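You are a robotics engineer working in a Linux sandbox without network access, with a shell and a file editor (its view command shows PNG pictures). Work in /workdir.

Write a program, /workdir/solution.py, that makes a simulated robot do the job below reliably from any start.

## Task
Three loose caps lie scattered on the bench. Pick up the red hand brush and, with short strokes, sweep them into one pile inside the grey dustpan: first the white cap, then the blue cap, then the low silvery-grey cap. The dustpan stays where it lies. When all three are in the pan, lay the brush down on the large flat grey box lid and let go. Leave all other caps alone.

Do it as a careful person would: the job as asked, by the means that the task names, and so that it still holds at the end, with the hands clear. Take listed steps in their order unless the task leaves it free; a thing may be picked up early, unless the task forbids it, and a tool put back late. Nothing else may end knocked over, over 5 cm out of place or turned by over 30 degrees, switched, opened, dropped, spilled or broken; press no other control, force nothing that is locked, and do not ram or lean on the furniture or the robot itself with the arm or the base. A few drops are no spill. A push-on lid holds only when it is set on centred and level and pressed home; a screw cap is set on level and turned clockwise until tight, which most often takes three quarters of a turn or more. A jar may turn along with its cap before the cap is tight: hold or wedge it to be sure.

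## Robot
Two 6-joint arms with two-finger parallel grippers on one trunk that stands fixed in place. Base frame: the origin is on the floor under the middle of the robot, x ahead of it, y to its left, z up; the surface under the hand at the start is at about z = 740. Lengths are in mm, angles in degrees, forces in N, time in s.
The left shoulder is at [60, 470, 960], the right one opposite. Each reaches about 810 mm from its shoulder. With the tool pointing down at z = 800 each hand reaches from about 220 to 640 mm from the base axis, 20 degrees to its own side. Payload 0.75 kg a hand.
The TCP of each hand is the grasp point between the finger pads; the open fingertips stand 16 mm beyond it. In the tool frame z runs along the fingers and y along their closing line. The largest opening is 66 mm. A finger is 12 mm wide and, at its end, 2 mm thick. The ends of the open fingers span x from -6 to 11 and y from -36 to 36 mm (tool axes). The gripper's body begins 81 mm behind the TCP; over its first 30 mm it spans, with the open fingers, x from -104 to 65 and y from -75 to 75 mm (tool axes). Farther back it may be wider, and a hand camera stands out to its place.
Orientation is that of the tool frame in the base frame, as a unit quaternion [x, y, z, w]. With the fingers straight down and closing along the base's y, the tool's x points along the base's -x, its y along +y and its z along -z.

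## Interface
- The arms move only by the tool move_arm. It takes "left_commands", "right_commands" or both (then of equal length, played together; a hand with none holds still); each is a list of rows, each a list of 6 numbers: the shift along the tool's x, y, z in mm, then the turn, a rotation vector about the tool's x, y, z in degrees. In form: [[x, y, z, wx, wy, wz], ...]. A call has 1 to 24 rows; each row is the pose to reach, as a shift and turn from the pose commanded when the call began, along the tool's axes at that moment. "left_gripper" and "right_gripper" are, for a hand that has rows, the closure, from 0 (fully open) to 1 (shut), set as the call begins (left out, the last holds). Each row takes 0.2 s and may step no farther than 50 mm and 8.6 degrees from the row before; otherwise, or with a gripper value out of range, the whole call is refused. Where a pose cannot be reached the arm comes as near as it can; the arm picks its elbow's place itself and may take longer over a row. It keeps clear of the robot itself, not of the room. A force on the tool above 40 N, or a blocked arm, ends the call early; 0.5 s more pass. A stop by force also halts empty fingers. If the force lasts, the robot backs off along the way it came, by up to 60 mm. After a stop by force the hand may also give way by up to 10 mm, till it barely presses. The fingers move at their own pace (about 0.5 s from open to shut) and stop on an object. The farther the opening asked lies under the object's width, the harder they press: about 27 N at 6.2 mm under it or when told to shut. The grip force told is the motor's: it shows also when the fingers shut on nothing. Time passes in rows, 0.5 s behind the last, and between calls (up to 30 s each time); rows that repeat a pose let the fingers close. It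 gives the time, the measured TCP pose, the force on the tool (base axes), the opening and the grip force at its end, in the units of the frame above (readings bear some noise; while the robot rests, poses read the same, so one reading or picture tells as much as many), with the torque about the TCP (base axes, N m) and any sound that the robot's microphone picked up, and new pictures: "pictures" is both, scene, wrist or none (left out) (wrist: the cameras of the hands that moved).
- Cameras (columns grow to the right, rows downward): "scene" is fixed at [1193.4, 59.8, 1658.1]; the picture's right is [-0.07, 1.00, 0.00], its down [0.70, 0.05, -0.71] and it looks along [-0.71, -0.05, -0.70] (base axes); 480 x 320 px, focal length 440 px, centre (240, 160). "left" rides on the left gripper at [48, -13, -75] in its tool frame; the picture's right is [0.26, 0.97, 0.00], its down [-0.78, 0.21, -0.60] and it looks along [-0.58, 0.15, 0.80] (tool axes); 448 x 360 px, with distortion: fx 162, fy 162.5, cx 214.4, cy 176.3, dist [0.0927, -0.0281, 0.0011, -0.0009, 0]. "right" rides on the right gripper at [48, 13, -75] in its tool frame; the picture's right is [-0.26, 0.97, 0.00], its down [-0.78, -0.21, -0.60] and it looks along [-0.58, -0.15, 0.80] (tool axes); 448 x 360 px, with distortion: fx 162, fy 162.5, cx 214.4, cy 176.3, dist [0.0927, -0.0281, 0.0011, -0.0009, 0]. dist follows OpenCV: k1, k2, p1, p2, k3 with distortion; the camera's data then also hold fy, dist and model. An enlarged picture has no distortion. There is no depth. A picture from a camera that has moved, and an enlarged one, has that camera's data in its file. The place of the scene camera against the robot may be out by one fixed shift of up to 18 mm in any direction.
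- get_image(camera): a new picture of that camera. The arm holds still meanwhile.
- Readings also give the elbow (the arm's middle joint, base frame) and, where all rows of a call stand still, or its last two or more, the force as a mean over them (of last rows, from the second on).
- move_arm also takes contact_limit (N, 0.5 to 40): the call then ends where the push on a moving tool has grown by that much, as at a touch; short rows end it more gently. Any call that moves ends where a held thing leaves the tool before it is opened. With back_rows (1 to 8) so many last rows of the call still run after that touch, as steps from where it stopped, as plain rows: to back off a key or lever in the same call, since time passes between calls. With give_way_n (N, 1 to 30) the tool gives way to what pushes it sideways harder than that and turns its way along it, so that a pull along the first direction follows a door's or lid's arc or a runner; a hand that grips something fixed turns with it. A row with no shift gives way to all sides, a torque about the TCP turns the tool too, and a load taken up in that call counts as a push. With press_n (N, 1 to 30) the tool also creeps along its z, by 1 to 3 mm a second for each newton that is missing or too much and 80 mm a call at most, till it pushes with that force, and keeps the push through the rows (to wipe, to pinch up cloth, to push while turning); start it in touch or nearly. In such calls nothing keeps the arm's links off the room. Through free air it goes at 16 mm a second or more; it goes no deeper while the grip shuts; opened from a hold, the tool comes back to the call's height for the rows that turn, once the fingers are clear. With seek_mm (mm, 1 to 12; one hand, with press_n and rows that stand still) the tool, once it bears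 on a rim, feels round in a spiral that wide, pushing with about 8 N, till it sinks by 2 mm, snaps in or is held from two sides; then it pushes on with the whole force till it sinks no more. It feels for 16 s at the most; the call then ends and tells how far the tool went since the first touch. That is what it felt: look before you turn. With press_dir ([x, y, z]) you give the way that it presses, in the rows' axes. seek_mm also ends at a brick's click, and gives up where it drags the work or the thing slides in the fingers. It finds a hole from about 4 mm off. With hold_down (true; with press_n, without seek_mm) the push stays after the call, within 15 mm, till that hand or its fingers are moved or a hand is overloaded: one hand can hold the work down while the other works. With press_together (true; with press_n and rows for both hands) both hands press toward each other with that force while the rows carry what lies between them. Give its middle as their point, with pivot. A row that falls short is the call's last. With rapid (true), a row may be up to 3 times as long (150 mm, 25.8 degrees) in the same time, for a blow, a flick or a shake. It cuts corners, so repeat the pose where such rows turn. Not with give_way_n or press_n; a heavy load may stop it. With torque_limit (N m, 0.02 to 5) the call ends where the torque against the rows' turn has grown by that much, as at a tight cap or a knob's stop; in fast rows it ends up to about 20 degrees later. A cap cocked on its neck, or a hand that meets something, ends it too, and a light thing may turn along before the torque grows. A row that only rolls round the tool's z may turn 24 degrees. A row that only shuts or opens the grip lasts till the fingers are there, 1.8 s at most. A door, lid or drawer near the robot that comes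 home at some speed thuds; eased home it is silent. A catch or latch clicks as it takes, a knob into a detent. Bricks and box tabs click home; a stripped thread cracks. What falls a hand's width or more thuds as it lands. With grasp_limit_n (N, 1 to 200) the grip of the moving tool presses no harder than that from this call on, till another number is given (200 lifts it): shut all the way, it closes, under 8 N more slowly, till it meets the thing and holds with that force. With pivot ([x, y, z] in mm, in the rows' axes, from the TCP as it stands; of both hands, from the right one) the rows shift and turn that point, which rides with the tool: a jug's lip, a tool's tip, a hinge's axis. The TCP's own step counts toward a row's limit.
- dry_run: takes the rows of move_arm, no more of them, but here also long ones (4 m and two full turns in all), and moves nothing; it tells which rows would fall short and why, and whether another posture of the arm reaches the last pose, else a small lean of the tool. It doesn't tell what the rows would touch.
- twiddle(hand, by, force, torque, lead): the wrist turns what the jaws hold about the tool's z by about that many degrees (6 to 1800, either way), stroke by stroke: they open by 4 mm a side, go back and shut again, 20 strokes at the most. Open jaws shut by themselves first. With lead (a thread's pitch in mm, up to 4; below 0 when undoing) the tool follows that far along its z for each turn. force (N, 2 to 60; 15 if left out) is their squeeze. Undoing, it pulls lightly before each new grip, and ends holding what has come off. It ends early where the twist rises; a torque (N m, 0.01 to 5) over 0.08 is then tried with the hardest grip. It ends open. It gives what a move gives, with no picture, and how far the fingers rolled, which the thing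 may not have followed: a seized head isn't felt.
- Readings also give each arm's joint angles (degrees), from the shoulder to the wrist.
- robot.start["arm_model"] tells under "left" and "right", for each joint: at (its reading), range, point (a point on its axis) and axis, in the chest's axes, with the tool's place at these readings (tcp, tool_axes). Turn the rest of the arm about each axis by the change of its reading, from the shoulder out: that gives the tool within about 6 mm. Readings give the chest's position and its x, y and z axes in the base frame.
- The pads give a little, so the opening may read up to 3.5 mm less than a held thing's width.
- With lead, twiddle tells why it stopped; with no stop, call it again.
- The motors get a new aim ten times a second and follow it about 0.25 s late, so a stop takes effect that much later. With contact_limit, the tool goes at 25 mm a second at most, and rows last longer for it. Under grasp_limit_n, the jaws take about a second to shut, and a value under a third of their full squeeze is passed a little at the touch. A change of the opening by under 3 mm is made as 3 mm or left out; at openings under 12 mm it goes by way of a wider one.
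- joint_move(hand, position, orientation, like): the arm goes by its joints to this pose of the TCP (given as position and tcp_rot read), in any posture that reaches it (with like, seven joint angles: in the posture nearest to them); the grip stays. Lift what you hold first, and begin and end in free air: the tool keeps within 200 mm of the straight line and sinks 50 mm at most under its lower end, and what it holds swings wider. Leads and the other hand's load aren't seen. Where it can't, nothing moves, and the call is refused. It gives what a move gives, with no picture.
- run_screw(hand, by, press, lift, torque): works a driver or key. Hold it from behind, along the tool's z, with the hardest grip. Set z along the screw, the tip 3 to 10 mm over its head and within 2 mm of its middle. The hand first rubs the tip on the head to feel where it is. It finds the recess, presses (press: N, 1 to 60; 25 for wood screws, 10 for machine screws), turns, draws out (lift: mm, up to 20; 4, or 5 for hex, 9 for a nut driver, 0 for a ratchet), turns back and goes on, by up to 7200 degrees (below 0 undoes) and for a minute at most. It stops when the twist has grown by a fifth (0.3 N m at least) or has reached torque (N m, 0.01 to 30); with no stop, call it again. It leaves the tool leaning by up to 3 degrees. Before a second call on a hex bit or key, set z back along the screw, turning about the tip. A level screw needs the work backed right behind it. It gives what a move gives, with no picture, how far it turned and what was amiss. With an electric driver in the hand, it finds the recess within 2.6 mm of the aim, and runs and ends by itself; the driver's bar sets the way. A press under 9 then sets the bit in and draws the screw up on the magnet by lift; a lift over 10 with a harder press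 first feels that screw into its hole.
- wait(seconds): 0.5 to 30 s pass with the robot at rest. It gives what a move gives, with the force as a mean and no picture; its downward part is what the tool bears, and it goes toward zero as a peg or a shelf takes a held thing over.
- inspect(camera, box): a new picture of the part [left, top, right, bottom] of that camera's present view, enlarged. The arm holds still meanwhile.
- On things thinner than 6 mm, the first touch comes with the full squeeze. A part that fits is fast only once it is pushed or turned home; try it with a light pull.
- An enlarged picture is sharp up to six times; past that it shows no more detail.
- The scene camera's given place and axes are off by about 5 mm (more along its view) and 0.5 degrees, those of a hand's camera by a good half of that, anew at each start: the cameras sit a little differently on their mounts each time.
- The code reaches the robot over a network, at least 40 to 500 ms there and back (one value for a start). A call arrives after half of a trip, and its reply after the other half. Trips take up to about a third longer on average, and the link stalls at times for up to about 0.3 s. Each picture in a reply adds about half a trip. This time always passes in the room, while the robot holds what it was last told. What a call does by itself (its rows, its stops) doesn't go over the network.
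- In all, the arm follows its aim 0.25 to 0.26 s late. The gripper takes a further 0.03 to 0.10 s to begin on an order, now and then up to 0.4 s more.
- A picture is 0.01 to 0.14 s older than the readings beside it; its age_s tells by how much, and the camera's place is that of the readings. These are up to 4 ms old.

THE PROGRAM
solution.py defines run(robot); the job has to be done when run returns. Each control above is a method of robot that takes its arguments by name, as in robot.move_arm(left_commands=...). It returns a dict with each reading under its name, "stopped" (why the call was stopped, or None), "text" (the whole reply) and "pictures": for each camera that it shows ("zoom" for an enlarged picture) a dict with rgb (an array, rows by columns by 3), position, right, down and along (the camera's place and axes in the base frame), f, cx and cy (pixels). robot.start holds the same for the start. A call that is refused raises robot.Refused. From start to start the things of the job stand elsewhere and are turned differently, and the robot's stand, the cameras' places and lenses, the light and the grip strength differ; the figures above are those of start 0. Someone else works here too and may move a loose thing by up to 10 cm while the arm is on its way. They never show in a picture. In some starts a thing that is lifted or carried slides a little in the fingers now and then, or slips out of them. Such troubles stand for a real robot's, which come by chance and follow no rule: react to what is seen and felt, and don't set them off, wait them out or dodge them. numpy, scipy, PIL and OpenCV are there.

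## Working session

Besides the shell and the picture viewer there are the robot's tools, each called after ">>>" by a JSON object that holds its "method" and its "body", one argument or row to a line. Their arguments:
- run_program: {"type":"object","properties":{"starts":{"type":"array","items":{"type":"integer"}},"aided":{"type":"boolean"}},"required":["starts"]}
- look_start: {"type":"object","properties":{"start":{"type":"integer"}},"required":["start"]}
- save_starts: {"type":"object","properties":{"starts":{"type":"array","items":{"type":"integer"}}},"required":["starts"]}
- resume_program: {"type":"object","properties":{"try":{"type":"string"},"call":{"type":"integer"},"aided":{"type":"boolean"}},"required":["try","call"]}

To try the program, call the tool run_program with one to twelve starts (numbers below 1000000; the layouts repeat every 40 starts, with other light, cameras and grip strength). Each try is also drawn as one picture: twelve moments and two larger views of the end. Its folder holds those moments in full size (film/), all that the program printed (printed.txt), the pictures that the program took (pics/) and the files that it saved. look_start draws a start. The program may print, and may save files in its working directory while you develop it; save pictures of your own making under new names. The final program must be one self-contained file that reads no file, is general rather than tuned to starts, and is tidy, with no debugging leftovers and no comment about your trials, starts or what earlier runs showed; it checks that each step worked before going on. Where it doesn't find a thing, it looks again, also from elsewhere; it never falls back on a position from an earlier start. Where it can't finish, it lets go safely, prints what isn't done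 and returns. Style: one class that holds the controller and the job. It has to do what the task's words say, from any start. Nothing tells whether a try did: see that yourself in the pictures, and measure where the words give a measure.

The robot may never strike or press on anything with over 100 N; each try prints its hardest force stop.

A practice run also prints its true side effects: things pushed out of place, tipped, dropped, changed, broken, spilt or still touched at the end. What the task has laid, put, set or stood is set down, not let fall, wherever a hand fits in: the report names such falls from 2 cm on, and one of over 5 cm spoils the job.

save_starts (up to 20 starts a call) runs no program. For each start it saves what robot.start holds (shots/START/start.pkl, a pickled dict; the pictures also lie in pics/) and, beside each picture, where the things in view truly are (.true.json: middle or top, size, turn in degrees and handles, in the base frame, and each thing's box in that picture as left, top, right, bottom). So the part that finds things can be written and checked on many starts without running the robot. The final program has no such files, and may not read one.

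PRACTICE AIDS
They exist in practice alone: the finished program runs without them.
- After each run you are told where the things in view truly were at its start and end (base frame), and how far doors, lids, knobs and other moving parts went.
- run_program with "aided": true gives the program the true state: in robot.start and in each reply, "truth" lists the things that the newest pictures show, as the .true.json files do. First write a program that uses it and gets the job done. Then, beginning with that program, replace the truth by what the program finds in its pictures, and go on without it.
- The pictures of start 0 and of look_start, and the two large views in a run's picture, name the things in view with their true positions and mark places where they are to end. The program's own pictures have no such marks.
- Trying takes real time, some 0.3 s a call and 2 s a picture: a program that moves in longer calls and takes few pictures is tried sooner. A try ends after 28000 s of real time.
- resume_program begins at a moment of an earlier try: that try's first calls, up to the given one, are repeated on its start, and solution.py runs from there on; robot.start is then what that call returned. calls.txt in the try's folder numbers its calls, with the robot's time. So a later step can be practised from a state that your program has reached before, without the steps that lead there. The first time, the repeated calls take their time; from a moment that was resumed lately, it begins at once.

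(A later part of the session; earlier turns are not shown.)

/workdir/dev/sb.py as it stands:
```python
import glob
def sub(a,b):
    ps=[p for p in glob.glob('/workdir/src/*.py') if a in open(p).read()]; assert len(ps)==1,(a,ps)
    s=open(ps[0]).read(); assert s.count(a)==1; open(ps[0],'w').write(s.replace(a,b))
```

```bash
cd /workdir; ls; wc -l src/*.py; cat dev/regr.py; cat dev/ed.py
```

```text
__pycache__
build.sh
dev
pics
runs
shots
solution.py
solution_090.py
src
src_051
src_053
src_056
src_062
src_065
src_076
src_078
src_083
src_089
start0
   499 src/a_head.py
   174 src/b_move.py
   263 src/c_see.py
   254 src/d_look.py
   228 src/e_plan.py
   418 src/f_job.py
  1836 total
import sys,glob,os,pickle,collections,importlib
sys.path.insert(0,'/workdir/dev')
import main as N, main_090 as O, numpy as np
from tape import tape
np.set_printoptions(precision=1,suppress=True,linewidth=200)
def at(M,T,i):
    s=M.Sweeper(M.Record(start=T[0][2])); r=T[i][2]; s.reply=r; s.holder=r['holder']; s.grip=M.GRIP.get(s.holder); s.state=r['state'].copy()
    s.found=set(M.EDGES)|set(M.CAPS)
    for h in M.SIDE: s.reset(h,s.state[M.SLOT[h]].copy(),2*M.WOBBLE_SPREAD); s.reset(h+' camera',s.state[M.SLOT[h+' camera']].copy(),M.MOUNT_SPREAD/3)
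    for k in('lid','brush'): s.reset(k,s.state[M.SLOT[k]].copy(),[5,5,.5,.02,0,0])
    return s
C=collections.Counter(); ds=[]
for d in sorted(glob.glob('/workdir/runs/08[2-8]_*')+glob.glob('/workdir/runs/093_*'))[int(sys.argv[1])::2]:
    if not os.path.exists(d+'/tape.pkl'): continue
    T=tape(os.path.basename(d)); n=0; seatd=[]
    for i in range(9,len(T)):
        r=T[i][2]
        for h in r.get('pictures') or {}:
            if h not in N.SIDE: continue
            if r['holder']=='left'==h:
                if i%12: continue
                z=[]
                for M in(O,N): s=at(M,T,i); s.note_seat(s.view_of(h)); z.append(s.seats[-1][1])
                seatd.append(z[1]-z[0]); continue
            if r['holder'] or r[h+'_position'][2]<880 or n>14: continue
            n+=1
            for name in('lid','brush'):
                o=[]
                for M in(O,N): s=at(M,T,i); o.append((s.track(s.view_of(h),name),s.spot_of(name)))
                far=o[0][0] and o[1][0] and np.linalg.norm(o[0][1]-o[1][1])>3
                C[name,o[0][0],o[1][0],bool(far)]+=1
                if far or (o[0][0] and not o[1][0]): print(d[-8:],i,h,name,o[0][0],o[1][0],o[1][1]-o[0][1])
    if np.any(seatd): print(d[-8:],'slide change',np.array(seatd))
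print(sorted(C.items(),key=str))
from sb import sub
sub('from itertools import permutations, product', 'from itertools import islice, permutations, product')
sub('''TOPPLING = 25 ''', '''GLARE = np.log(240 + 15)  # from this level on, a picture is blown out
TOPPLING = 25 ''')
sub('''        red = np.clip((colour[..., 0] - colour[..., 1:].max(-1) - 0.1) / 0.6, 0, 1)
''', '''        gain = np.interp(colour[..., 0], (GLARE - 0.05, GLARE + 0.02), (1.67, 3.6))  # blown out, red looks pale
        red = np.clip(gain * (colour[..., 0] - colour[..., 1:].max(-1) - 0.1), 0, 1).astype(np.float32)
''')
sub('''        return points[good], (pixels + offsets[best, None] * normals)[good], normals[good], visible.sum()
''', '''        if name == "lid":  # it is about as light as the bench round it, so glare hides its edges
            beside = project(view.lens, camera, apply(pose, points + np.array([-15, 45])[:, None, None] * dark))
            good &= np.subtract(*sample(view.grey, beside)) < 0.35
            visible &= good | (profile.min(1) < GLARE - 0.03)
        return points[good], (pixels + offsets[best, None] * normals)[good], normals[good], visible.sum()
''')
sub('''        self.slack = 0  # mm''', '''        self.blind = []  # places from which the brush wasn't made out since it last was
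        self.slack = 0  # mm''')
sub('''        before, tried = self.spot_of("brush"), []
        self.loosen("brush", [4, 4, 1, 1 * DEG, 0, 0])
        for _ in range(3):
            view = self.look(hand, self.brush_points(), tried=tried)
            if view is None or not self.track(view, "brush") or norm(self.spot_of("brush") - before) > 25:
                return False
            if (self.snap(view, "brush", self.state, 2)[0][:, 0] < -128).sum() > 2:
                break
        return True
''', '''        before = self.spot_of("brush")
        self.loosen("brush", [4, 4, 1, 1 * DEG, 0, 0])
        for _ in range(3):
            view = self.look(hand, self.brush_points(), tried=self.blind)
            if view is None or not self.track(view, "brush") or norm(self.spot_of("brush") - before) > 25:
                return False
            if (self.snap(view, "brush", self.state, 2)[0][:, 0] < -128).sum() > 2:
                break
        self.blind = []
        return True
''')
sub('''        points, tried = list(product(np.linspace(-159, 159, 4), (-119, 0, 119), [LID_HEIGHT + 3])), []
        for _ in range(3):
            view = self.look("right", apply(self.pose_of("lid"), points), tried=tried)
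            if view is not None and view.seen["lid"]:
                return
        self.found.discard("lid")
        self.survey()
''', '''        points, views, tried = list(product(np.linspace(-159, 159, 4), (-119, 0, 119), [LID_HEIGHT + 3])), [], []
        for hand in ("right", "right", "right", "left", "left"):
            view = self.look(hand, apply(self.pose_of("lid"), points), tried=tried)
            if view is not None and view.seen["lid"]:
                return
            views += [view] if view is not None else []
        if not views or not self.search(views, "lid", self.spot_of("lid")[:2], (130, 130), ALL_ROUND[:45]):
            self.found.discard("lid")
            self.survey()
''')
sub('''            grips = [grip for grip in HEAD_GRIPS if self.can_take("right", grip)][:10]
            prices = [np.inf if spot is None else 3 * rank + norm((spot[:3, 3] - self.spot_of("lid"))[:2])
                      for rank, spot in enumerate(map(self.lid_spot, grips))]
            if np.isfinite(prices).any():
                self.take("right", grips[np.argmin(prices)])
                return
''', '''            options = ((grip, self.lid_spot(grip)) for grip in HEAD_GRIPS if self.can_take("right", grip))
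            options = list(islice(((grip, spot) for grip, spot in options if spot is not None), 10))
            if options:
                misses = [norm((spot[:3, 3] - self.spot_of("lid"))[:2]) for _, spot in options]
                self.take("right", options[np.argmin(misses + 3 * np.arange(len(options)))][0])
                return
''')
s=open('/workdir/src/f_job.py').read()
a=s.index('    def plan_laying'); b=s.index('    def hand_to')
s=s[:a]+'''    def way_down(self, hand, along, facing, flip):
        """A spot and a path on which to lay the hanging brush: as it lay before, or with flip -1 the other way up."""
        roll = self.state[SLOT["brush"]][5]
        side, standing = flip * round(np.sin(roll)), flip * np.cos(roll) > 0.5
        height, last_tilt = (HANDLE_HEIGHT + 4, 45) if standing else (22 if side else 17, 20)
        arc = [(rot_y(pitch) @ [along - TUFT_TIP, 0, height], tilt)
               for pitch, tilt in np.linspace((68, 45), (0, last_tilt), 16) * DEG]
        laying = [pinch(TUFT_TIP + at[0], at[2], flip * facing, tilt) for at, tilt in arc]
        uses = [rolling(-80, side, f, 0)[::7] if side else [pinch(-112, 13, f, 0)] for f in (1, -1)]
        near = self.footprint() @ frame([0, 0, 0], rot_z(np.pi * (flip < 0)))
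        for use in [[GRIP[hand]], [HEAD_GRIPS[0]]] if standing else uses:
            spot = self.free_spot([(hand, pose) for pose in laying[::15] + use], near, 80 if side else 40)
            if spot is not None:
                return [Record(hanging=pinch(along, HANDLE_HEIGHT, flip * facing, 90 * DEG), spot=spot,
                               opening=66 if standing else 44, path=[spot @ pose for pose in laying])]
        return []

    def plan_laying(self):
        """A hand, its pinch on the handle of the brush as it lies, and the ways to lay it down, the best first."""
        roll = self.state[SLOT["brush"]][5]
        z = 15 if round(np.sin(roll)) else 13 if roll else HANDLE_HEIGHT - 3
        for lean, along, hand, facing in product((0, 25, -25, 40, -40), (-112, -80, -128), SIDE, (1, -1)):
            grips = [pinch(along, z + abs(lean) / 7, facing, tilt * DEG, lean * DEG)
                     for tilt in (0, 20, 35, 48, -20, -35, -50)]
            grip = next((grip for grip in grips if self.can_take(hand, grip, 34)), None)
            if grip is None:
                continue
            flips = roll and along < -100  # only a short butt swings through between the fingers
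            ways = self.way_down(hand, along, facing, -1 if flips else 1)
            if ways:
                ways += self.way_down(hand, along, facing, 1) if flips else []
                return Record(hand=hand, grip=grip, upright=pinch(along, z, facing, 0), ways=ways)
        raise RuntimeError("no hand reaches the brush")

    def hang_and_lay(self):
        """Lift the brush by its handle, so that it hangs, and lay it down where there is room, off its back if it can.

        If it jams in the fingers, the other way is tried; at the last, only its tip is set down.
        """
        plan = self.plan_laying()
        hand, ways = plan.hand, (3 * plan.ways)[:3]
        ways.append(Record(**{**vars(ways[0]), "path": ways[0].path[:2]}))
        start = self.clasp(hand, plan.grip, WIDTH["left"], 44, SOFT_GRIP, run_in=25 * abs(plan.grip[2, 1]))
        self.holder, upright = hand, self.footprint() @ plan.upright

        def carry():
            down = ways.pop(0)
            self.grip, reach = down.hanging, np.clip(norm(wrist(hand, start)), 380, 480)
            self.move({hand: self.flight(hand, with_wrist(hand, upright, reach, 0))})
            self.set_grip(hand, 0)
            self.fly(hand, down.path[0])
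            self.move({hand: self.descent(hand, down.path[0]) + down.path}, touching=True)
            self.let_go(down.spot, down.opening)

        self.persist(carry, lambda: not self.holder, len(ways))
        self.found.discard("brush")

'''+s[b:]
open('/workdir/src/f_job.py','w').write(s)
```

```bash
cd /workdir; cat src/a_head.py
```

```text
"""Sweep three caps into a dustpan with a hand brush, then lay the brush on the box lid.

The hand cameras keep a map of the bench in a Kalman filter, which also learns by how much the
joints differ from their readings. The left hand sweeps: after every stroke it looks at the cap
and plans the rest of the way anew, round the pan if its mouth faces away. The right hand fetches
the brush, brushes far caps within the left hand's reach, and lays the brush on the lid.

Lengths are in mm, angles in radians, poses are 4 x 4 matrices in the base frame. The brush's
frame has its origin on the bristle tips under its middle and x toward its head. The pan's frame
has its origin in the middle of the lip's edge and x into the pan.
"""
from itertools import islice, permutations, product
from types import SimpleNamespace as Record

import cv2
import numpy as np
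from scipy.spatial.transform import Rotation

DEG = np.pi / 180
ALL_ROUND = np.arange(0, 360, 4) * DEG

# The arms.
SIDE = {"left": 1.0, "right": -1.0}
UPPER_ARM, UPPER_BEND, FOREARM, HAND = np.hypot(59.55, 300), np.arctan2(59.55, 300), 300.0, 199.7
REACH, EASY_REACH, LEAST_RADIUS = 596.0, 520.0, 215.0  # of the wrist, from the shoulder
JOINT_LOW = np.array([-170, -100, 8, -100, 12, -162]) * DEG
JOINT_HIGH = np.array([170, 66, 170, 100, 122, 162]) * DEG
JOINT_STOPS = np.array([[-174, -103, 3, -174, -104, -174], [174, 69, 177, 174, 125, 174]]) * DEG
FRICTION = np.array([0.17, 0.58, 0.5, 0.2, 0.22, 0.24]) * DEG  # dead band of each joint
FRICTION_BY_LOAD = np.array([0, 0.075, 0, 0.05, 0.1, 0]) * DEG  # its growth for each N m
SAG = np.array([0, 0.165, 0.09, 0.6, 0.4, 0]) * DEG  # give that the readings show, for each N m
FLEX = np.array([0, -0.03, 0.05, 0.1, 0.7, 0]) * DEG  # give that they don't show
STALL_LOAD, MOST_LOAD = 12.35, 11.9  # N m: under which a shoulder can't rise, and the most it is made to lift
ELBOW_REACH = 576.0  # up to here elbow and wrist can lift the brush without the shoulder
PLATFORM_X, PLATFORM_TOP = 175.0, 833.0  # front and top of the robot's own platform

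# The things.
BENCH, BENCH_DEPTH = 740.0, 715.0
DOOR_X, DOOR_Z = 895.0, 829.0  # the door of the machine behind the bench: a cautious first guess, its lower edge
CAPS = {"white": 26.0, "blue": 26.0, "grey": 17.0}  # heights, in the order of sweeping
CAP_RADIUS = 29.0
PAN_DEPTH, PAN_HALF, PAN_LIP, PAN_LENGTH = 219.0, 122.5, 46.0, 343.0
LID_HALF, LID_HEIGHT = np.array([159.0, 119.0]), 18.0
HANDLE_HEIGHT, HANDLE_RADIUS, TUFT_TIP = 63.0, 11.0, 136.0
BRUSH_WEIGHT, BRUSH_MIDDLE = 2.8, (30, 0, 50)  # N, and where it acts
# The ways in which the brush can rest (on its bristles, either side, its back): height, pitch, roll.
RESTS = [(0, 0, 0), (18, 0, 90 * DEG), (18, 0, -90 * DEG), (69, 3.4 * DEG, np.pi)]

# The work.
TRANSIT = 848.0  # the lowest point of a travelling hand or brush stays above this
GRIP_ALONG, GRIP_HEIGHT, GRIP_TILT = -42.0, 61.0, 40 * DEG  # the handle's end then rests under the camera
WIDTH = {"left": 21.5, "right": 35.7}  # of the brush where each hand takes it
EASY_SWEEP = 730.0  # from the shoulder; the right hand pushes a cap toward the left till it is this near
HOVER = 2.0  # of the bristles over the bench
SOFT_GRIP = 10.0  # N: in such a grip the brush swings by its weight
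HEAD_ARM = 142 - GRIP_ALONG  # from the fingers to the end of the head
MOST_SLIDE = 10.0  # once the brush has slid this far in the fingers, it is set down and taken anew
GLARE = np.log(240 + 15)  # from this level on, a picture is blown out
TOPPLING = 25  # pixels: a brush that moves so far in the picture as the fingers open doesn't stand by itself
DIPPED = 128.0  # the place along the brush of a cap that its tip dips into
RUN_UP, LONGEST = 20.0, 120.0  # of a stroke
LIP_GAP, FLICK_FROM, FLICK_TO = 15.0, -50.0, 16.0  # measured from where the cap meets the lip
OVER_LIP = -19.5  # a cap whose middle is seen deeper than this has surely mounted the lip
# Ways to hold the brush to a cap: quarter turns from its heading to the stroke, place along it, pitch, roll.
# In the last ones its tip dips into the cap and drags it, for places with no room beside the cap.
HOLDS = np.array([(side, along, pitch * DEG, roll * DEG) for side in (1, -1) for roll in (0, 14, -14, 28, -28)
                  for along, pitch in ((25, 3), (60, 3), (92, 3), (116, 3), (116, 14), (120, 25))]
                 + [(side, along, 5.5 * DEG, 0) for side in (1, -1) for along in (60, 92)]
                 + [(side / 3, DIPPED, pitch * DEG, 0) for side in range(-5, 7) for pitch in (18, 28)])
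DRAGS = HOLDS[:, 1] == DIPPED
# Rounds of places to look from: position, heading and tilt in degrees of the left hand, then of the right.
SURVEY = [[((380, 330, 1120), 0, 12, (340, -300, 1120), 0, -5),
           ((500, 330, 1090), 0, 25, (440, -330, 1100), 0, 15),
           ((470, 110, 1040), 0, 20, (380, -380, 1080), 70, 5),
           ((280, 130, 1100), 0, -10, (380, -280, 1000), 90, 20),
           ((340, 170, 1090), 0, -5, (430, -280, 1000), 90, 30),
           ((430, 130, 1000), -90, 30, (380, -330, 1080), -40, 0),
           ((400, 260, 1060), -75, 12, (330, -540, 1100), -20, 0)],
          [((420, 420, 1090), 60, 10, (400, -200, 1050), 40, 10),
           ((380, 150, 1050), -30, 5, (330, -420, 1150), 0, 0),
           ((280, 90, 1050), -20, -10, (430, -330, 1000), 75, 25),
           ((560, 300, 1050), -60, 20, (520, -380, 1050), 50, 20),
           ((330, 450, 1150), 0, 0, (420, -540, 1100), 0, 20)]]
CELL, LEVELS = 2.5, np.array([0, 18, 26, 34, 42, 50, 58, 66])  # of the map of free room
CORNER, CELLS = np.array([-200.0, -1000.0]), (600, 840)

# The filter's state: six numbers for each entry.
SLOT = {name: slice(6 * i, 6 * i + 6) for i, name in enumerate(
    ["left", "right", "left camera", "right camera", "wobble", "bench", "pan", "lid", "brush", *CAPS])}
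JOINT_SPREAD = np.array([1.0, 0.45, 0.45, 2.3, 1.4, 2.0]) * DEG
MOUNT_SPREAD = np.array([2.2, 2.2, 3.5, 0.25 * DEG, 0.25 * DEG, 0.25 * DEG])
WOBBLE_SPREAD = np.array([0.15, 0.08, 0.08, 0.25, 0.2, 0.1]) * DEG


def rot_x(a):
    c, s = np.cos(a), np.sin(a)
    return np.array([[1, 0, 0], [0, c, -s], [0, s, c]])


def rot_y(a):
    c, s = np.cos(a), np.sin(a)
    return np.array([[c, 0, s], [0, 1, 0], [-s, 0, c]])


def rot_z(a):
    c, s = np.cos(a), np.sin(a)
    return np.array([[c, -s, 0], [s, c, 0], [0, 0, 1]])


def frame(position, axes=np.eye(3)):
    pose = np.eye(4)
    pose[:3, :3], pose[:3, 3] = axes, position
    return pose


def place(state):
    """The pose for x, y, z, yaw, pitch, roll."""
    return frame(state[:3], rot_z(state[3]) @ rot_y(state[4]) @ rot_x(state[5]))


def tool(position, heading, tilt, roll=0.0):
    """A tool pose with the fingers pointing down, and forward along the heading by tilt."""
    return frame(position, rot_z(heading) @ rot_x(roll) @ rot_y(np.pi - tilt))


def shifted(pose, by):
    return frame(pose[:3, 3] + by, pose[:3, :3])


def raised(pose, by):
    return shifted(pose, [0, 0, by])


def tipped(pose, angle):
    return pose @ frame([0, 0, 0], rot_y(angle))


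def apply(pose, points):
    return np.asarray(points, float) @ pose[:3, :3].T + pose[:3, 3]


def local(pose, points):
    return (np.asarray(points, float) - pose[:3, 3]) @ pose[:3, :3]


def way(angle):
    return np.array([np.cos(angle), np.sin(angle), 0.0])


def wrap(angle):
    return (angle + np.pi) % (2 * np.pi) - np.pi


def norm(vectors):
    return np.linalg.norm(vectors, axis=-1)


def turn_between(a, b):
    return Rotation.from_matrix(a[:3, :3].T @ b[:3, :3]).as_rotvec()


def grid(low, high, step, z):
    x, y = np.meshgrid(np.arange(low[0], high[0], step), np.arange(low[1], high[1], step), indexing="ij")
    return np.stack([x, y, np.full_like(x, z)], -1).astype(float)


def shoulder(hand):
    return np.array([60, 470 * SIDE[hand], 960])


def from_shoulder(hand, points):
    return norm((points - shoulder(hand))[..., :2])


def wrist(hand, pose):
    """The place of the wrist as seen from the shoulder."""
    return pose[:3, 3] - HAND * pose[:3, 2] - shoulder(hand)


def links(hand, q):
    """The axes of turret, forearm, wrist and tool, and the places of elbow and wrist."""
    mirror = -SIDE[hand]
    turret = rot_z(mirror * q[0])
    fore = turret @ rot_y(q[1] + q[2])
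    rolled = fore @ rot_z(mirror * q[3])
    elbow = turret @ rot_y(q[1] + UPPER_BEND)[:, 2] * UPPER_ARM
    return turret, fore, rolled, rolled @ rot_y(q[4]) @ rot_z(mirror * q[5]), elbow, elbow + FOREARM * fore[:, 2]


def forward(hand, q):
    *_, axes, _, centre = links(hand, q)
    return frame(shoulder(hand) + centre + HAND * axes[:, 2], axes)


def inverse(hand, pose):
    """The joint angles for a pose; beyond reach, those of the stretched arm."""
    mirror, w = -SIDE[hand], wrist(hand, pose)
    azimuth = np.arctan2(w[1], w[0])
    cosine = np.clip((w @ w - UPPER_ARM ** 2 - FOREARM ** 2) / (2 * UPPER_ARM * FOREARM), -1, 1)
    bend = np.arccos(cosine)
    lean = np.arctan2(norm(w[:2]), w[2]) - np.arctan2(FOREARM * np.sin(bend), UPPER_ARM + FOREARM * cosine)
    rest = (rot_z(azimuth) @ rot_y(lean + bend)).T @ pose[:3, :3]
    return np.array([mirror * azimuth, lean - UPPER_BEND, bend + UPPER_BEND,
                     mirror * np.arctan2(rest[1, 2], rest[0, 2]), np.arccos(np.clip(rest[2, 2], -1, 1)),
                     mirror * np.arctan2(rest[2, 1], -rest[2, 0])])


def gravity(hand, q):
    """The torque of the arm's weight about each joint, in N m."""
    turret, fore, rolled, axes, elbow, centre = links(hand, q)
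    masses = np.array([0.8, 0.8, 0.9])
    places = np.array([0.6 * elbow, elbow + 150 * fore[:, 2], centre + axes @ [-15, 0, 85]])
    joints = [(turret[:, 2], 0, 0), (turret[:, 1], 0, 0), (turret[:, 1], elbow, 1),
              (-SIDE[hand] * fore[:, 2], elbow, 2), (rolled[:, 1], centre, 2), (-SIDE[hand] * axes[:, 2], centre, 2)]
    levers = [(axis, masses[first:] @ (places[first:] - pivot)) for axis, pivot, first in joints]
    return 9.81e-3 * np.array([axis[1] * lever[0] - axis[0] * lever[1] for axis, lever in levers])


def shoulder_load(hand, pose, grip, x=0.0, y=0.0):
    """The torque, in N m, with which the shoulder bears arm and brush when the pose is shifted by x and y."""
    wx, wy, wz = wrist(hand, pose).tolist()
    radius = np.maximum(np.hypot(x + wx, y + wy), 1)
    elbow = UPPER_ARM * np.cos(np.arccos(np.minimum(np.hypot(radius, wz) / 605.8, 1)) + np.arctan2(wz, radius))
    weight, moment = 12.75, 8.83 * pose[:3, :3] @ [-15, 0, 85]
    if grip is not None:
        weight += BRUSH_WEIGHT
        moment = moment + BRUSH_WEIGHT * pose[:3, :3] @ (local(grip, BRUSH_MIDDLE) + [0, 0, HAND])
    outward = (float(moment[0]) * (x + wx) + float(moment[1]) * (y + wy)) / radius
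    return (8.63 * elbow + weight * radius + outward) / 1000


def platform_gap(point):
    """How far a point 55 mm behind the fingers is from where the robot's platform stops the hand."""
    return point[0] - PLATFORM_X - np.sqrt(np.maximum(0, 68 ** 2 - np.maximum(0, point[2] - PLATFORM_TOP) ** 2))


def reachable(hand, pose, grip=None, load=MOST_LOAD):
    """Whether the hand can go to a pose and back, with the brush if a grip is given."""
    w, q, corners = wrist(hand, pose), inverse(hand, pose), apply(pose, [(-104, 60, -81), (-104, -60, -81)])
    return bool(norm(w) <= REACH and norm(w[:2]) >= LEAST_RADIUS and (q > JOINT_LOW).all() and (q < JOINT_HIGH).all()
                and platform_gap(pose[:3, 3] - 55 * pose[:3, 2]) > 0 and shoulder_load(hand, pose, grip) < load
                and ((corners[:, 0] > PLATFORM_X + 20) | (corners[:, 2] > PLATFORM_TOP + 12)).all())


def well_within_reach(hand, brush, grip, margin):
    """Whether the hand can hold the brush by this grip even if it stands this far off the given pose."""
    return all(reachable(hand, shifted(brush @ grip, margin * way(a * DEG)), grip) for a in range(0, 360, 90))


def with_wrist(hand, pose, reach, z):
    """The pose, shifted so that the wrist is this far from the shoulder and this high above it."""
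    w = wrist(hand, pose)
    return shifted(pose, [*(w[:2] * (np.sqrt(max(reach ** 2 - z ** 2, 1e4)) / norm(w[:2]) - 1)), z - w[2]])


def lifted(hand, pose, by):
    """The pose, raised; by a stretched arm on an arc about the shoulder, the elbow opening a little."""
    w = wrist(hand, pose)
    reach = min(norm(w + [0, 0, by]), 570) if norm(w) < EASY_REACH else min(norm(w) + by / 30, REACH + 5)
    return with_wrist(hand, pose, reach, w[2] + by)


def unloading(hand, start, rise):
    """Poses by which elbow and wrist lift the brush and turn it aside, so that a stalled shoulder can rise."""
    q, w = inverse(hand, start), wrist(hand, start)
    path = [shifted(start, links(hand, [*q[:2], bend, *q[3:]])[-1] - w)
            for bend in np.linspace(q[2], min(q[2], UPPER_BEND + 32 * DEG), 5)[1:]]
    centre, axes = shoulder(hand) + wrist(hand, path[-1]), start[:3, :3]
    pitch = max(0, rise - path[-1][2, 3] + start[2, 3]) / 3.8 * DEG
    heading = np.arctan2(-axes[0, 1], axes[1, 1])
    aside = wrap(heading - np.arctan2(w[1], w[0]))
    goal = np.copysign(80 * DEG, aside + heading)  # away from the machine ahead, unless that is much farther
    turns = [axes @ rot_y(-part) for part in np.linspace(0, pitch, 5)[1:]]
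    turns += [rot_z(part) @ turns[-1] for part in np.linspace(0, goal - aside, 11)[1:]]
    return path + [frame(centre + HAND * turn[:, 2], turn) for turn in turns]


def draw_in(hand, start, goal):
    """Poses by which a stretched arm first raises its shoulder and only then bends its elbow.

    If it did both at once, the joints' friction would read as a force great enough to stop it.
    """
    last, path = inverse(hand, goal), [start]
    while inverse(hand, path[-1])[1] > last[1] - 0.5 * DEG and len(path) < 13:
        path.append(lifted(hand, start, 32 * len(path)))
    corner = inverse(hand, path[-1])
    count = int(np.ceil(norm(path[-1][:3, 3] - goal[:3, 3]) / 38))
    return path[1:] + [forward(hand, q) for q in np.linspace(corner, last, count + 1)[1:]]


def straight(start, end, mm, degrees, least=1):
    """Poses along the straight line, without its start, in steps of at most mm and degrees."""
    shift, turn = end[:3, 3] - start[:3, 3], turn_between(start, end)
    count = int(np.ceil(max(1, least, norm(shift) / mm, norm(turn) / DEG / degrees)))
    return [frame(start[:3, 3] + t * shift, start[:3, :3] @ Rotation.from_rotvec(t * turn).as_matrix())
            for t in np.arange(1, count + 1) / count]


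def swing(hand, start, end):
    """Poses along an arc round the shoulder, on which the hand never turns through its stop."""
    def split(pose):
        w = wrist(hand, pose)
        azimuth, heading = np.arctan2(w[1], w[0]), np.arctan2(-pose[0, 1], pose[1, 1])
        return np.array([norm(w[:2]), azimuth, w[2], wrap(heading - azimuth)]), rot_z(-heading) @ pose[:3, :3]

    def at(t):
        radius, azimuth, z, heading = a + t * (b - a)
        axes = rot_z(azimuth + heading) @ lean_a @ Rotation.from_rotvec(t * turn).as_matrix()
        return frame(shoulder(hand) + radius * way(azimuth) + [0, 0, z] + HAND * axes[:, 2], axes)

    (a, lean_a), (b, lean_b) = split(start), split(end)
    turn = turn_between(lean_a, lean_b)
    coarse = [at(t) for t in np.linspace(0, 1, 7)]
    pace = max(max(norm(q[:3, 3] - p[:3, 3]) / 42, norm(turn_between(p, q)) / DEG / 7.3)
               for p, q in zip(coarse, coarse[1:]))
    count = max(1, int(np.ceil(6 * pace)))
    return [at(t) for t in np.arange(1, count + 1) / count]


# The tool's pose in the brush's frame as each hand sweeps: the left holds the handle, the right the head.
GRIP = {"left": tool([GRIP_ALONG, 0, GRIP_HEIGHT], 0, GRIP_TILT), "right": tool([20, 0, 54], 0, 28 * DEG)}
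# Grips on the head by which the right hand can carry the brush, the plainest first.
HEAD_GRIPS = [tool([along, 0, 54], turn * DEG, tilt * DEG, roll * DEG) for tilt, along, roll, turn in
              sorted(product((0, 15, -15, 30, -30), (30, 48, 12), (0, 10, -10), (0, 180)),
                     key=lambda o: abs(o[0] - 5) / 15 + abs(o[1] - 30) / 12 + abs(o[2]) / 4 + o[3] / 900)]


def pinch(along, z, facing, tilt, roll=0.0):
    """The tool's pose when its fingertips hold the handle here; facing -1 puts the camera on the head's side."""
    axes = rot_x(roll) @ tool([0, 0, 0], np.pi * (facing < 0), facing * tilt)[:3, :3]
    return frame([along, 0, z] - 7 * axes[:, 2], axes)


def rolling(along, side, facing, tilt):
    """Tool poses, over the footprint of a brush on this side, that roll it onto its back.

    The hand takes the square handle over its corners, so that it leans first one way, then the other.
    """
    return [shifted(pinch(along, 22, facing, tilt, side * (a - 135 * DEG)), [0, side * 17 * np.cos(a), 0])
            for a in np.linspace(94, 162, 15) * DEG]


def eased(hand, grip):
    """The grip as the fingers shut or open: the left hand tips forward, to keep its camera off the handle."""
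    return tipped(grip, 7 * DEG * (hand == "left"))


def body_points(grip, opening):
    """Upright discs (x, y, lowest z, radius), in the brush's frame, that cover the brush and the hand."""
    brush = [(x, 0, z, r) for x in (-8, 20, 48, 75, 100, 124) for z, r in ((0, 16), (50, 19))]
    brush += [(x, 0, 52, 12) for x in (-45, -75, -105, -132)] + [(131, 0, 64, 15)]
    hand = [(0, opening / 2 + 8, 16, 8), (58, 25, -72, 14), (30, 72, -81, 10)]
    return np.array(brush + [(*apply(grip, (x, side * y, z)), r) for x, y, z, r in hand for side in (1, -1)])


def brush_at_cap(direction, hold, height):
    """The brush's pose as it pushes a cap of this height that lies on the bench at x = y = 0."""
    side, along, pitch, roll = hold
    heading = direction - side * np.pi / 2
    behind, z = CAP_RADIUS + 12 + height * np.tan(max(0, -roll)), 12 * abs(np.sin(roll))
    if along == DIPPED:
        behind, z = 0, max(1, height - 5 - 37 * np.tan(pitch))
    tip = (TUFT_TIP - along) * way(heading) - behind * way(direction) + [0, 0, BENCH + z]
    return frame(tip, rot_z(heading) @ rot_x(side * roll) @ rot_y(pitch)) @ frame([-TUFT_TIP, 0, 0])


def cell_offsets(vectors):
    return np.rint(vectors[..., :2] / CELL).astype(int) @ [CELLS[1], 1]


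def cells_at(points):
    return cell_offsets(np.clip(points[..., :2] - CORNER, 0, CELL * (np.array(CELLS) - 1)))


def level_at(z):
    """The index of the map of free room that holds for a point at this height, with a margin."""
    return np.maximum(np.searchsorted(LEVELS, z - BENCH - 5, "right") - 1, 0)


def crowding(room):
    """The price of passing something this close."""
    return np.where(room < 2, np.inf, 2.5 * (np.maximum(0, 26 - room) / 18) ** 2)


def free_mask(hand, holding, shape, middle):
    """The part of a hand camera's picture that its own fingers and the brush don't hide."""
    if holding:
        corners = [(-240, -5), (5, -5), (-42, 95), (-42, 122), (-240, 130)]
    else:
        corners = [(-240, -5), (240, -5), (240, 212), (55, 143), (40, 160), (55, 260), (-85, 260), (-45, 140),
                   (-45, 113), (-240, 113)]
    polygon = np.array([(middle + SIDE[hand] * column, row) for column, row in corners], np.int32)
    mask = cv2.fillPoly(np.zeros(shape, np.uint8), [polygon], 1)
    mask[:2], mask[:, :2], mask[:, -2:] = 0, 0, 0
    return mask


def project(lens, camera, points):
    """The pixels of points; far outside the picture for those behind or beside the camera."""
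    seen = local(camera, points)
    x, y = np.moveaxis(seen[..., :2] / np.maximum(seen[..., 2:], 1e-3), -1, 0)
    k1, k2, p1, p2, k3 = lens.dist
    r2 = np.minimum(x * x + y * y, 3.2)
    gain = 1 + r2 * (k1 + r2 * (k2 + r2 * k3))
    x, y = np.clip(x, -3, 3), np.clip(y, -3, 3)
    bent = [x * gain + 2 * p1 * x * y + p2 * (r2 + 2 * x * x), y * gain + p1 * (r2 + 2 * y * y) + 2 * p2 * x * y]
    return np.stack(bent, -1) * lens.focal + lens.centre


def sample(image, pixels):
    """The picture's values at an array of pixels, rows by columns by 2."""
    return cv2.remap(image, pixels.astype(np.float32), None, cv2.INTER_LINEAR, borderMode=cv2.BORDER_REPLICATE)


def grazed(vertices, direction, eye):
    """The two vertices on the outline of a convex prism, each with its outward direction."""
    side = np.cross(direction, vertices.mean(0) - eye)
    side /= norm(side)
    bearing = ((vertices - eye) @ side) / ((vertices - eye) @ np.cross(side, direction))
    return (vertices[bearing.argmax()], side), (vertices[bearing.argmin()], -side)


def brush_edges(eye):
    angles = np.arange(0, 360, 20) * DEG
    round_ = HANDLE_RADIUS * np.column_stack([0 * angles, np.cos(angles), np.sin(angles)]) + [0, 0, HANDLE_HEIGHT]
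    block = np.array(list(product([0], [-17.5, 17.5], [52, 64])))
    axis, edges, bare = np.array([1.0, 0, 0]), [], eye[2] > 52 - 0.8 * abs(eye[1])
    for section, first, last, count in ((round_, -125, -40, 10), (block, -15, 100, 12)):
        edges += [(p + first * axis, p + last * axis, out, count) for p, out in grazed(section, axis, eye)
                  if eye[2] > 20 or section is round_ or (p[1] * eye[1] > 1500 and out[2] > 0)]
    butt = np.array([(-142, 0, HANDLE_HEIGHT), *(round_ - 132 * axis)])
    for end, sign in ((butt, -1), (block * [1, 0.7, 1] + 141 * axis, 1))[:1 + bare]:
        across = np.cross(axis, end.mean(0) - eye)
        across /= norm(across)
        p, out = max(grazed(end, across, eye), key=lambda found: sign * found[1][0])
        p = p - across * ((p - end.mean(0)) @ across)
        edges.append((p - 3 * across, p + 3 * across, out, 5))
    return edges


def pan_edges(eye):
    edges = [((0, -116, 0.5), (0, 116, 0.5), (1, 0, 0), 24), ((PAN_LIP, -108, 5), (PAN_LIP, 108, 5), (-1, 0, 0), 22)]
    if eye[0] < 170:
        edges.append(((216, -100, 3), (216, 100, 3), (1, 0, 0), 10))
    if eye[0] > 270:
        edges.append(((219, -112, 0), (219, 112, 0), (-1, 0, 0), 10))
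    for side in (1, -1):
        edges.append(((4, 121 * side, 2), (30, 121 * side, 4), (0, -side, 0), 6))
        if eye[1] * side < 60:
            edges.append(((70, 120 * side, 3), (190, 120 * side, 3), (0, side, 0), 6))
        if eye[1] * side > 180:
            edges.append(((70, 122 * side, 0), (210, 122 * side, 0), (0, -side, 0), 6))
    return edges


def lid_edges(_eye):
    edges = []
    for axis, side in product((0, 1), (1, -1)):
        out, along = side * np.eye(3)[axis], np.eye(3)[1 - axis] * (LID_HALF[1 - axis] - 20)
        middle = out * (LID_HALF[axis] - 1) + [0, 0, LID_HEIGHT - 1]
        edges.append((middle - along, middle + along, out, 14))
    return edges


def bench_edges(_eye):
    return [((15, 0, 0), (650, 0, 0), (0, 1, 0), 36), ((0, -15, 0), (0, -1000, 0), (-1, 0, 0), 44)]


# For an eye at a place in the thing's frame: its edges as start, end, way to the darker (for the
# brush: less red) side and number of samples. The bench's origin is its near left corner.
EDGES = {"brush": brush_edges, "pan": pan_edges, "lid": lid_edges, "bench": bench_edges}


def edge_samples(name, eye):
    """Points on a thing's edges, with the edge's direction and the way to its darker side at each."""
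    edges = EDGES[name](eye)
    counts = [edge[3] for edge in edges]
    along = np.array([np.subtract(end, start) for start, end, _, _ in edges], float)
    return (np.concatenate([np.linspace(start, end, count) for start, end, _, count in edges]),
            np.repeat(along / norm(along)[:, None], counts, 0), np.repeat([edge[2] for edge in edges], counts, 0))


def ring_response(image, free, step):
    """How well the edges of a plan view agree with a cap's circle round each place, up to 1."""
    image = cv2.GaussianBlur(image, (0, 0), 0.6)
    gx, gy = np.gradient(image, axis=0), np.gradient(image, axis=1)
    xx, yy, xy = (gx * gx).mean(-1), (gy * gy).mean(-1), (gx * gy).mean(-1)
    weight = free / (xx + yy + 0.012 ** 2)
    offsets = grid((-36, -36), (37, 37), step, 0)
    ring = np.exp(-0.5 * ((norm(offsets) - CAP_RADIUS + 0.5) / 2) ** 2)
    ring, twice = ring / ring.sum(), 2 * np.arctan2(offsets[..., 1], offsets[..., 0])
    return sum(cv2.filter2D((part * weight).astype(np.float32), -1, ring * wave, borderType=cv2.BORDER_CONSTANT)
               for part, wave in ((xx - yy, np.cos(twice)), (2 * xy, np.sin(twice))))


def peaks(score, least, apart, most):
    """The indices of the best local maxima above least."""
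    found = np.argwhere((score >= cv2.dilate(score, np.ones((2 * apart + 1,) * 2))) & (score > least))
    return sorted(map(tuple, found), key=lambda index: -score[index])[:most]
```

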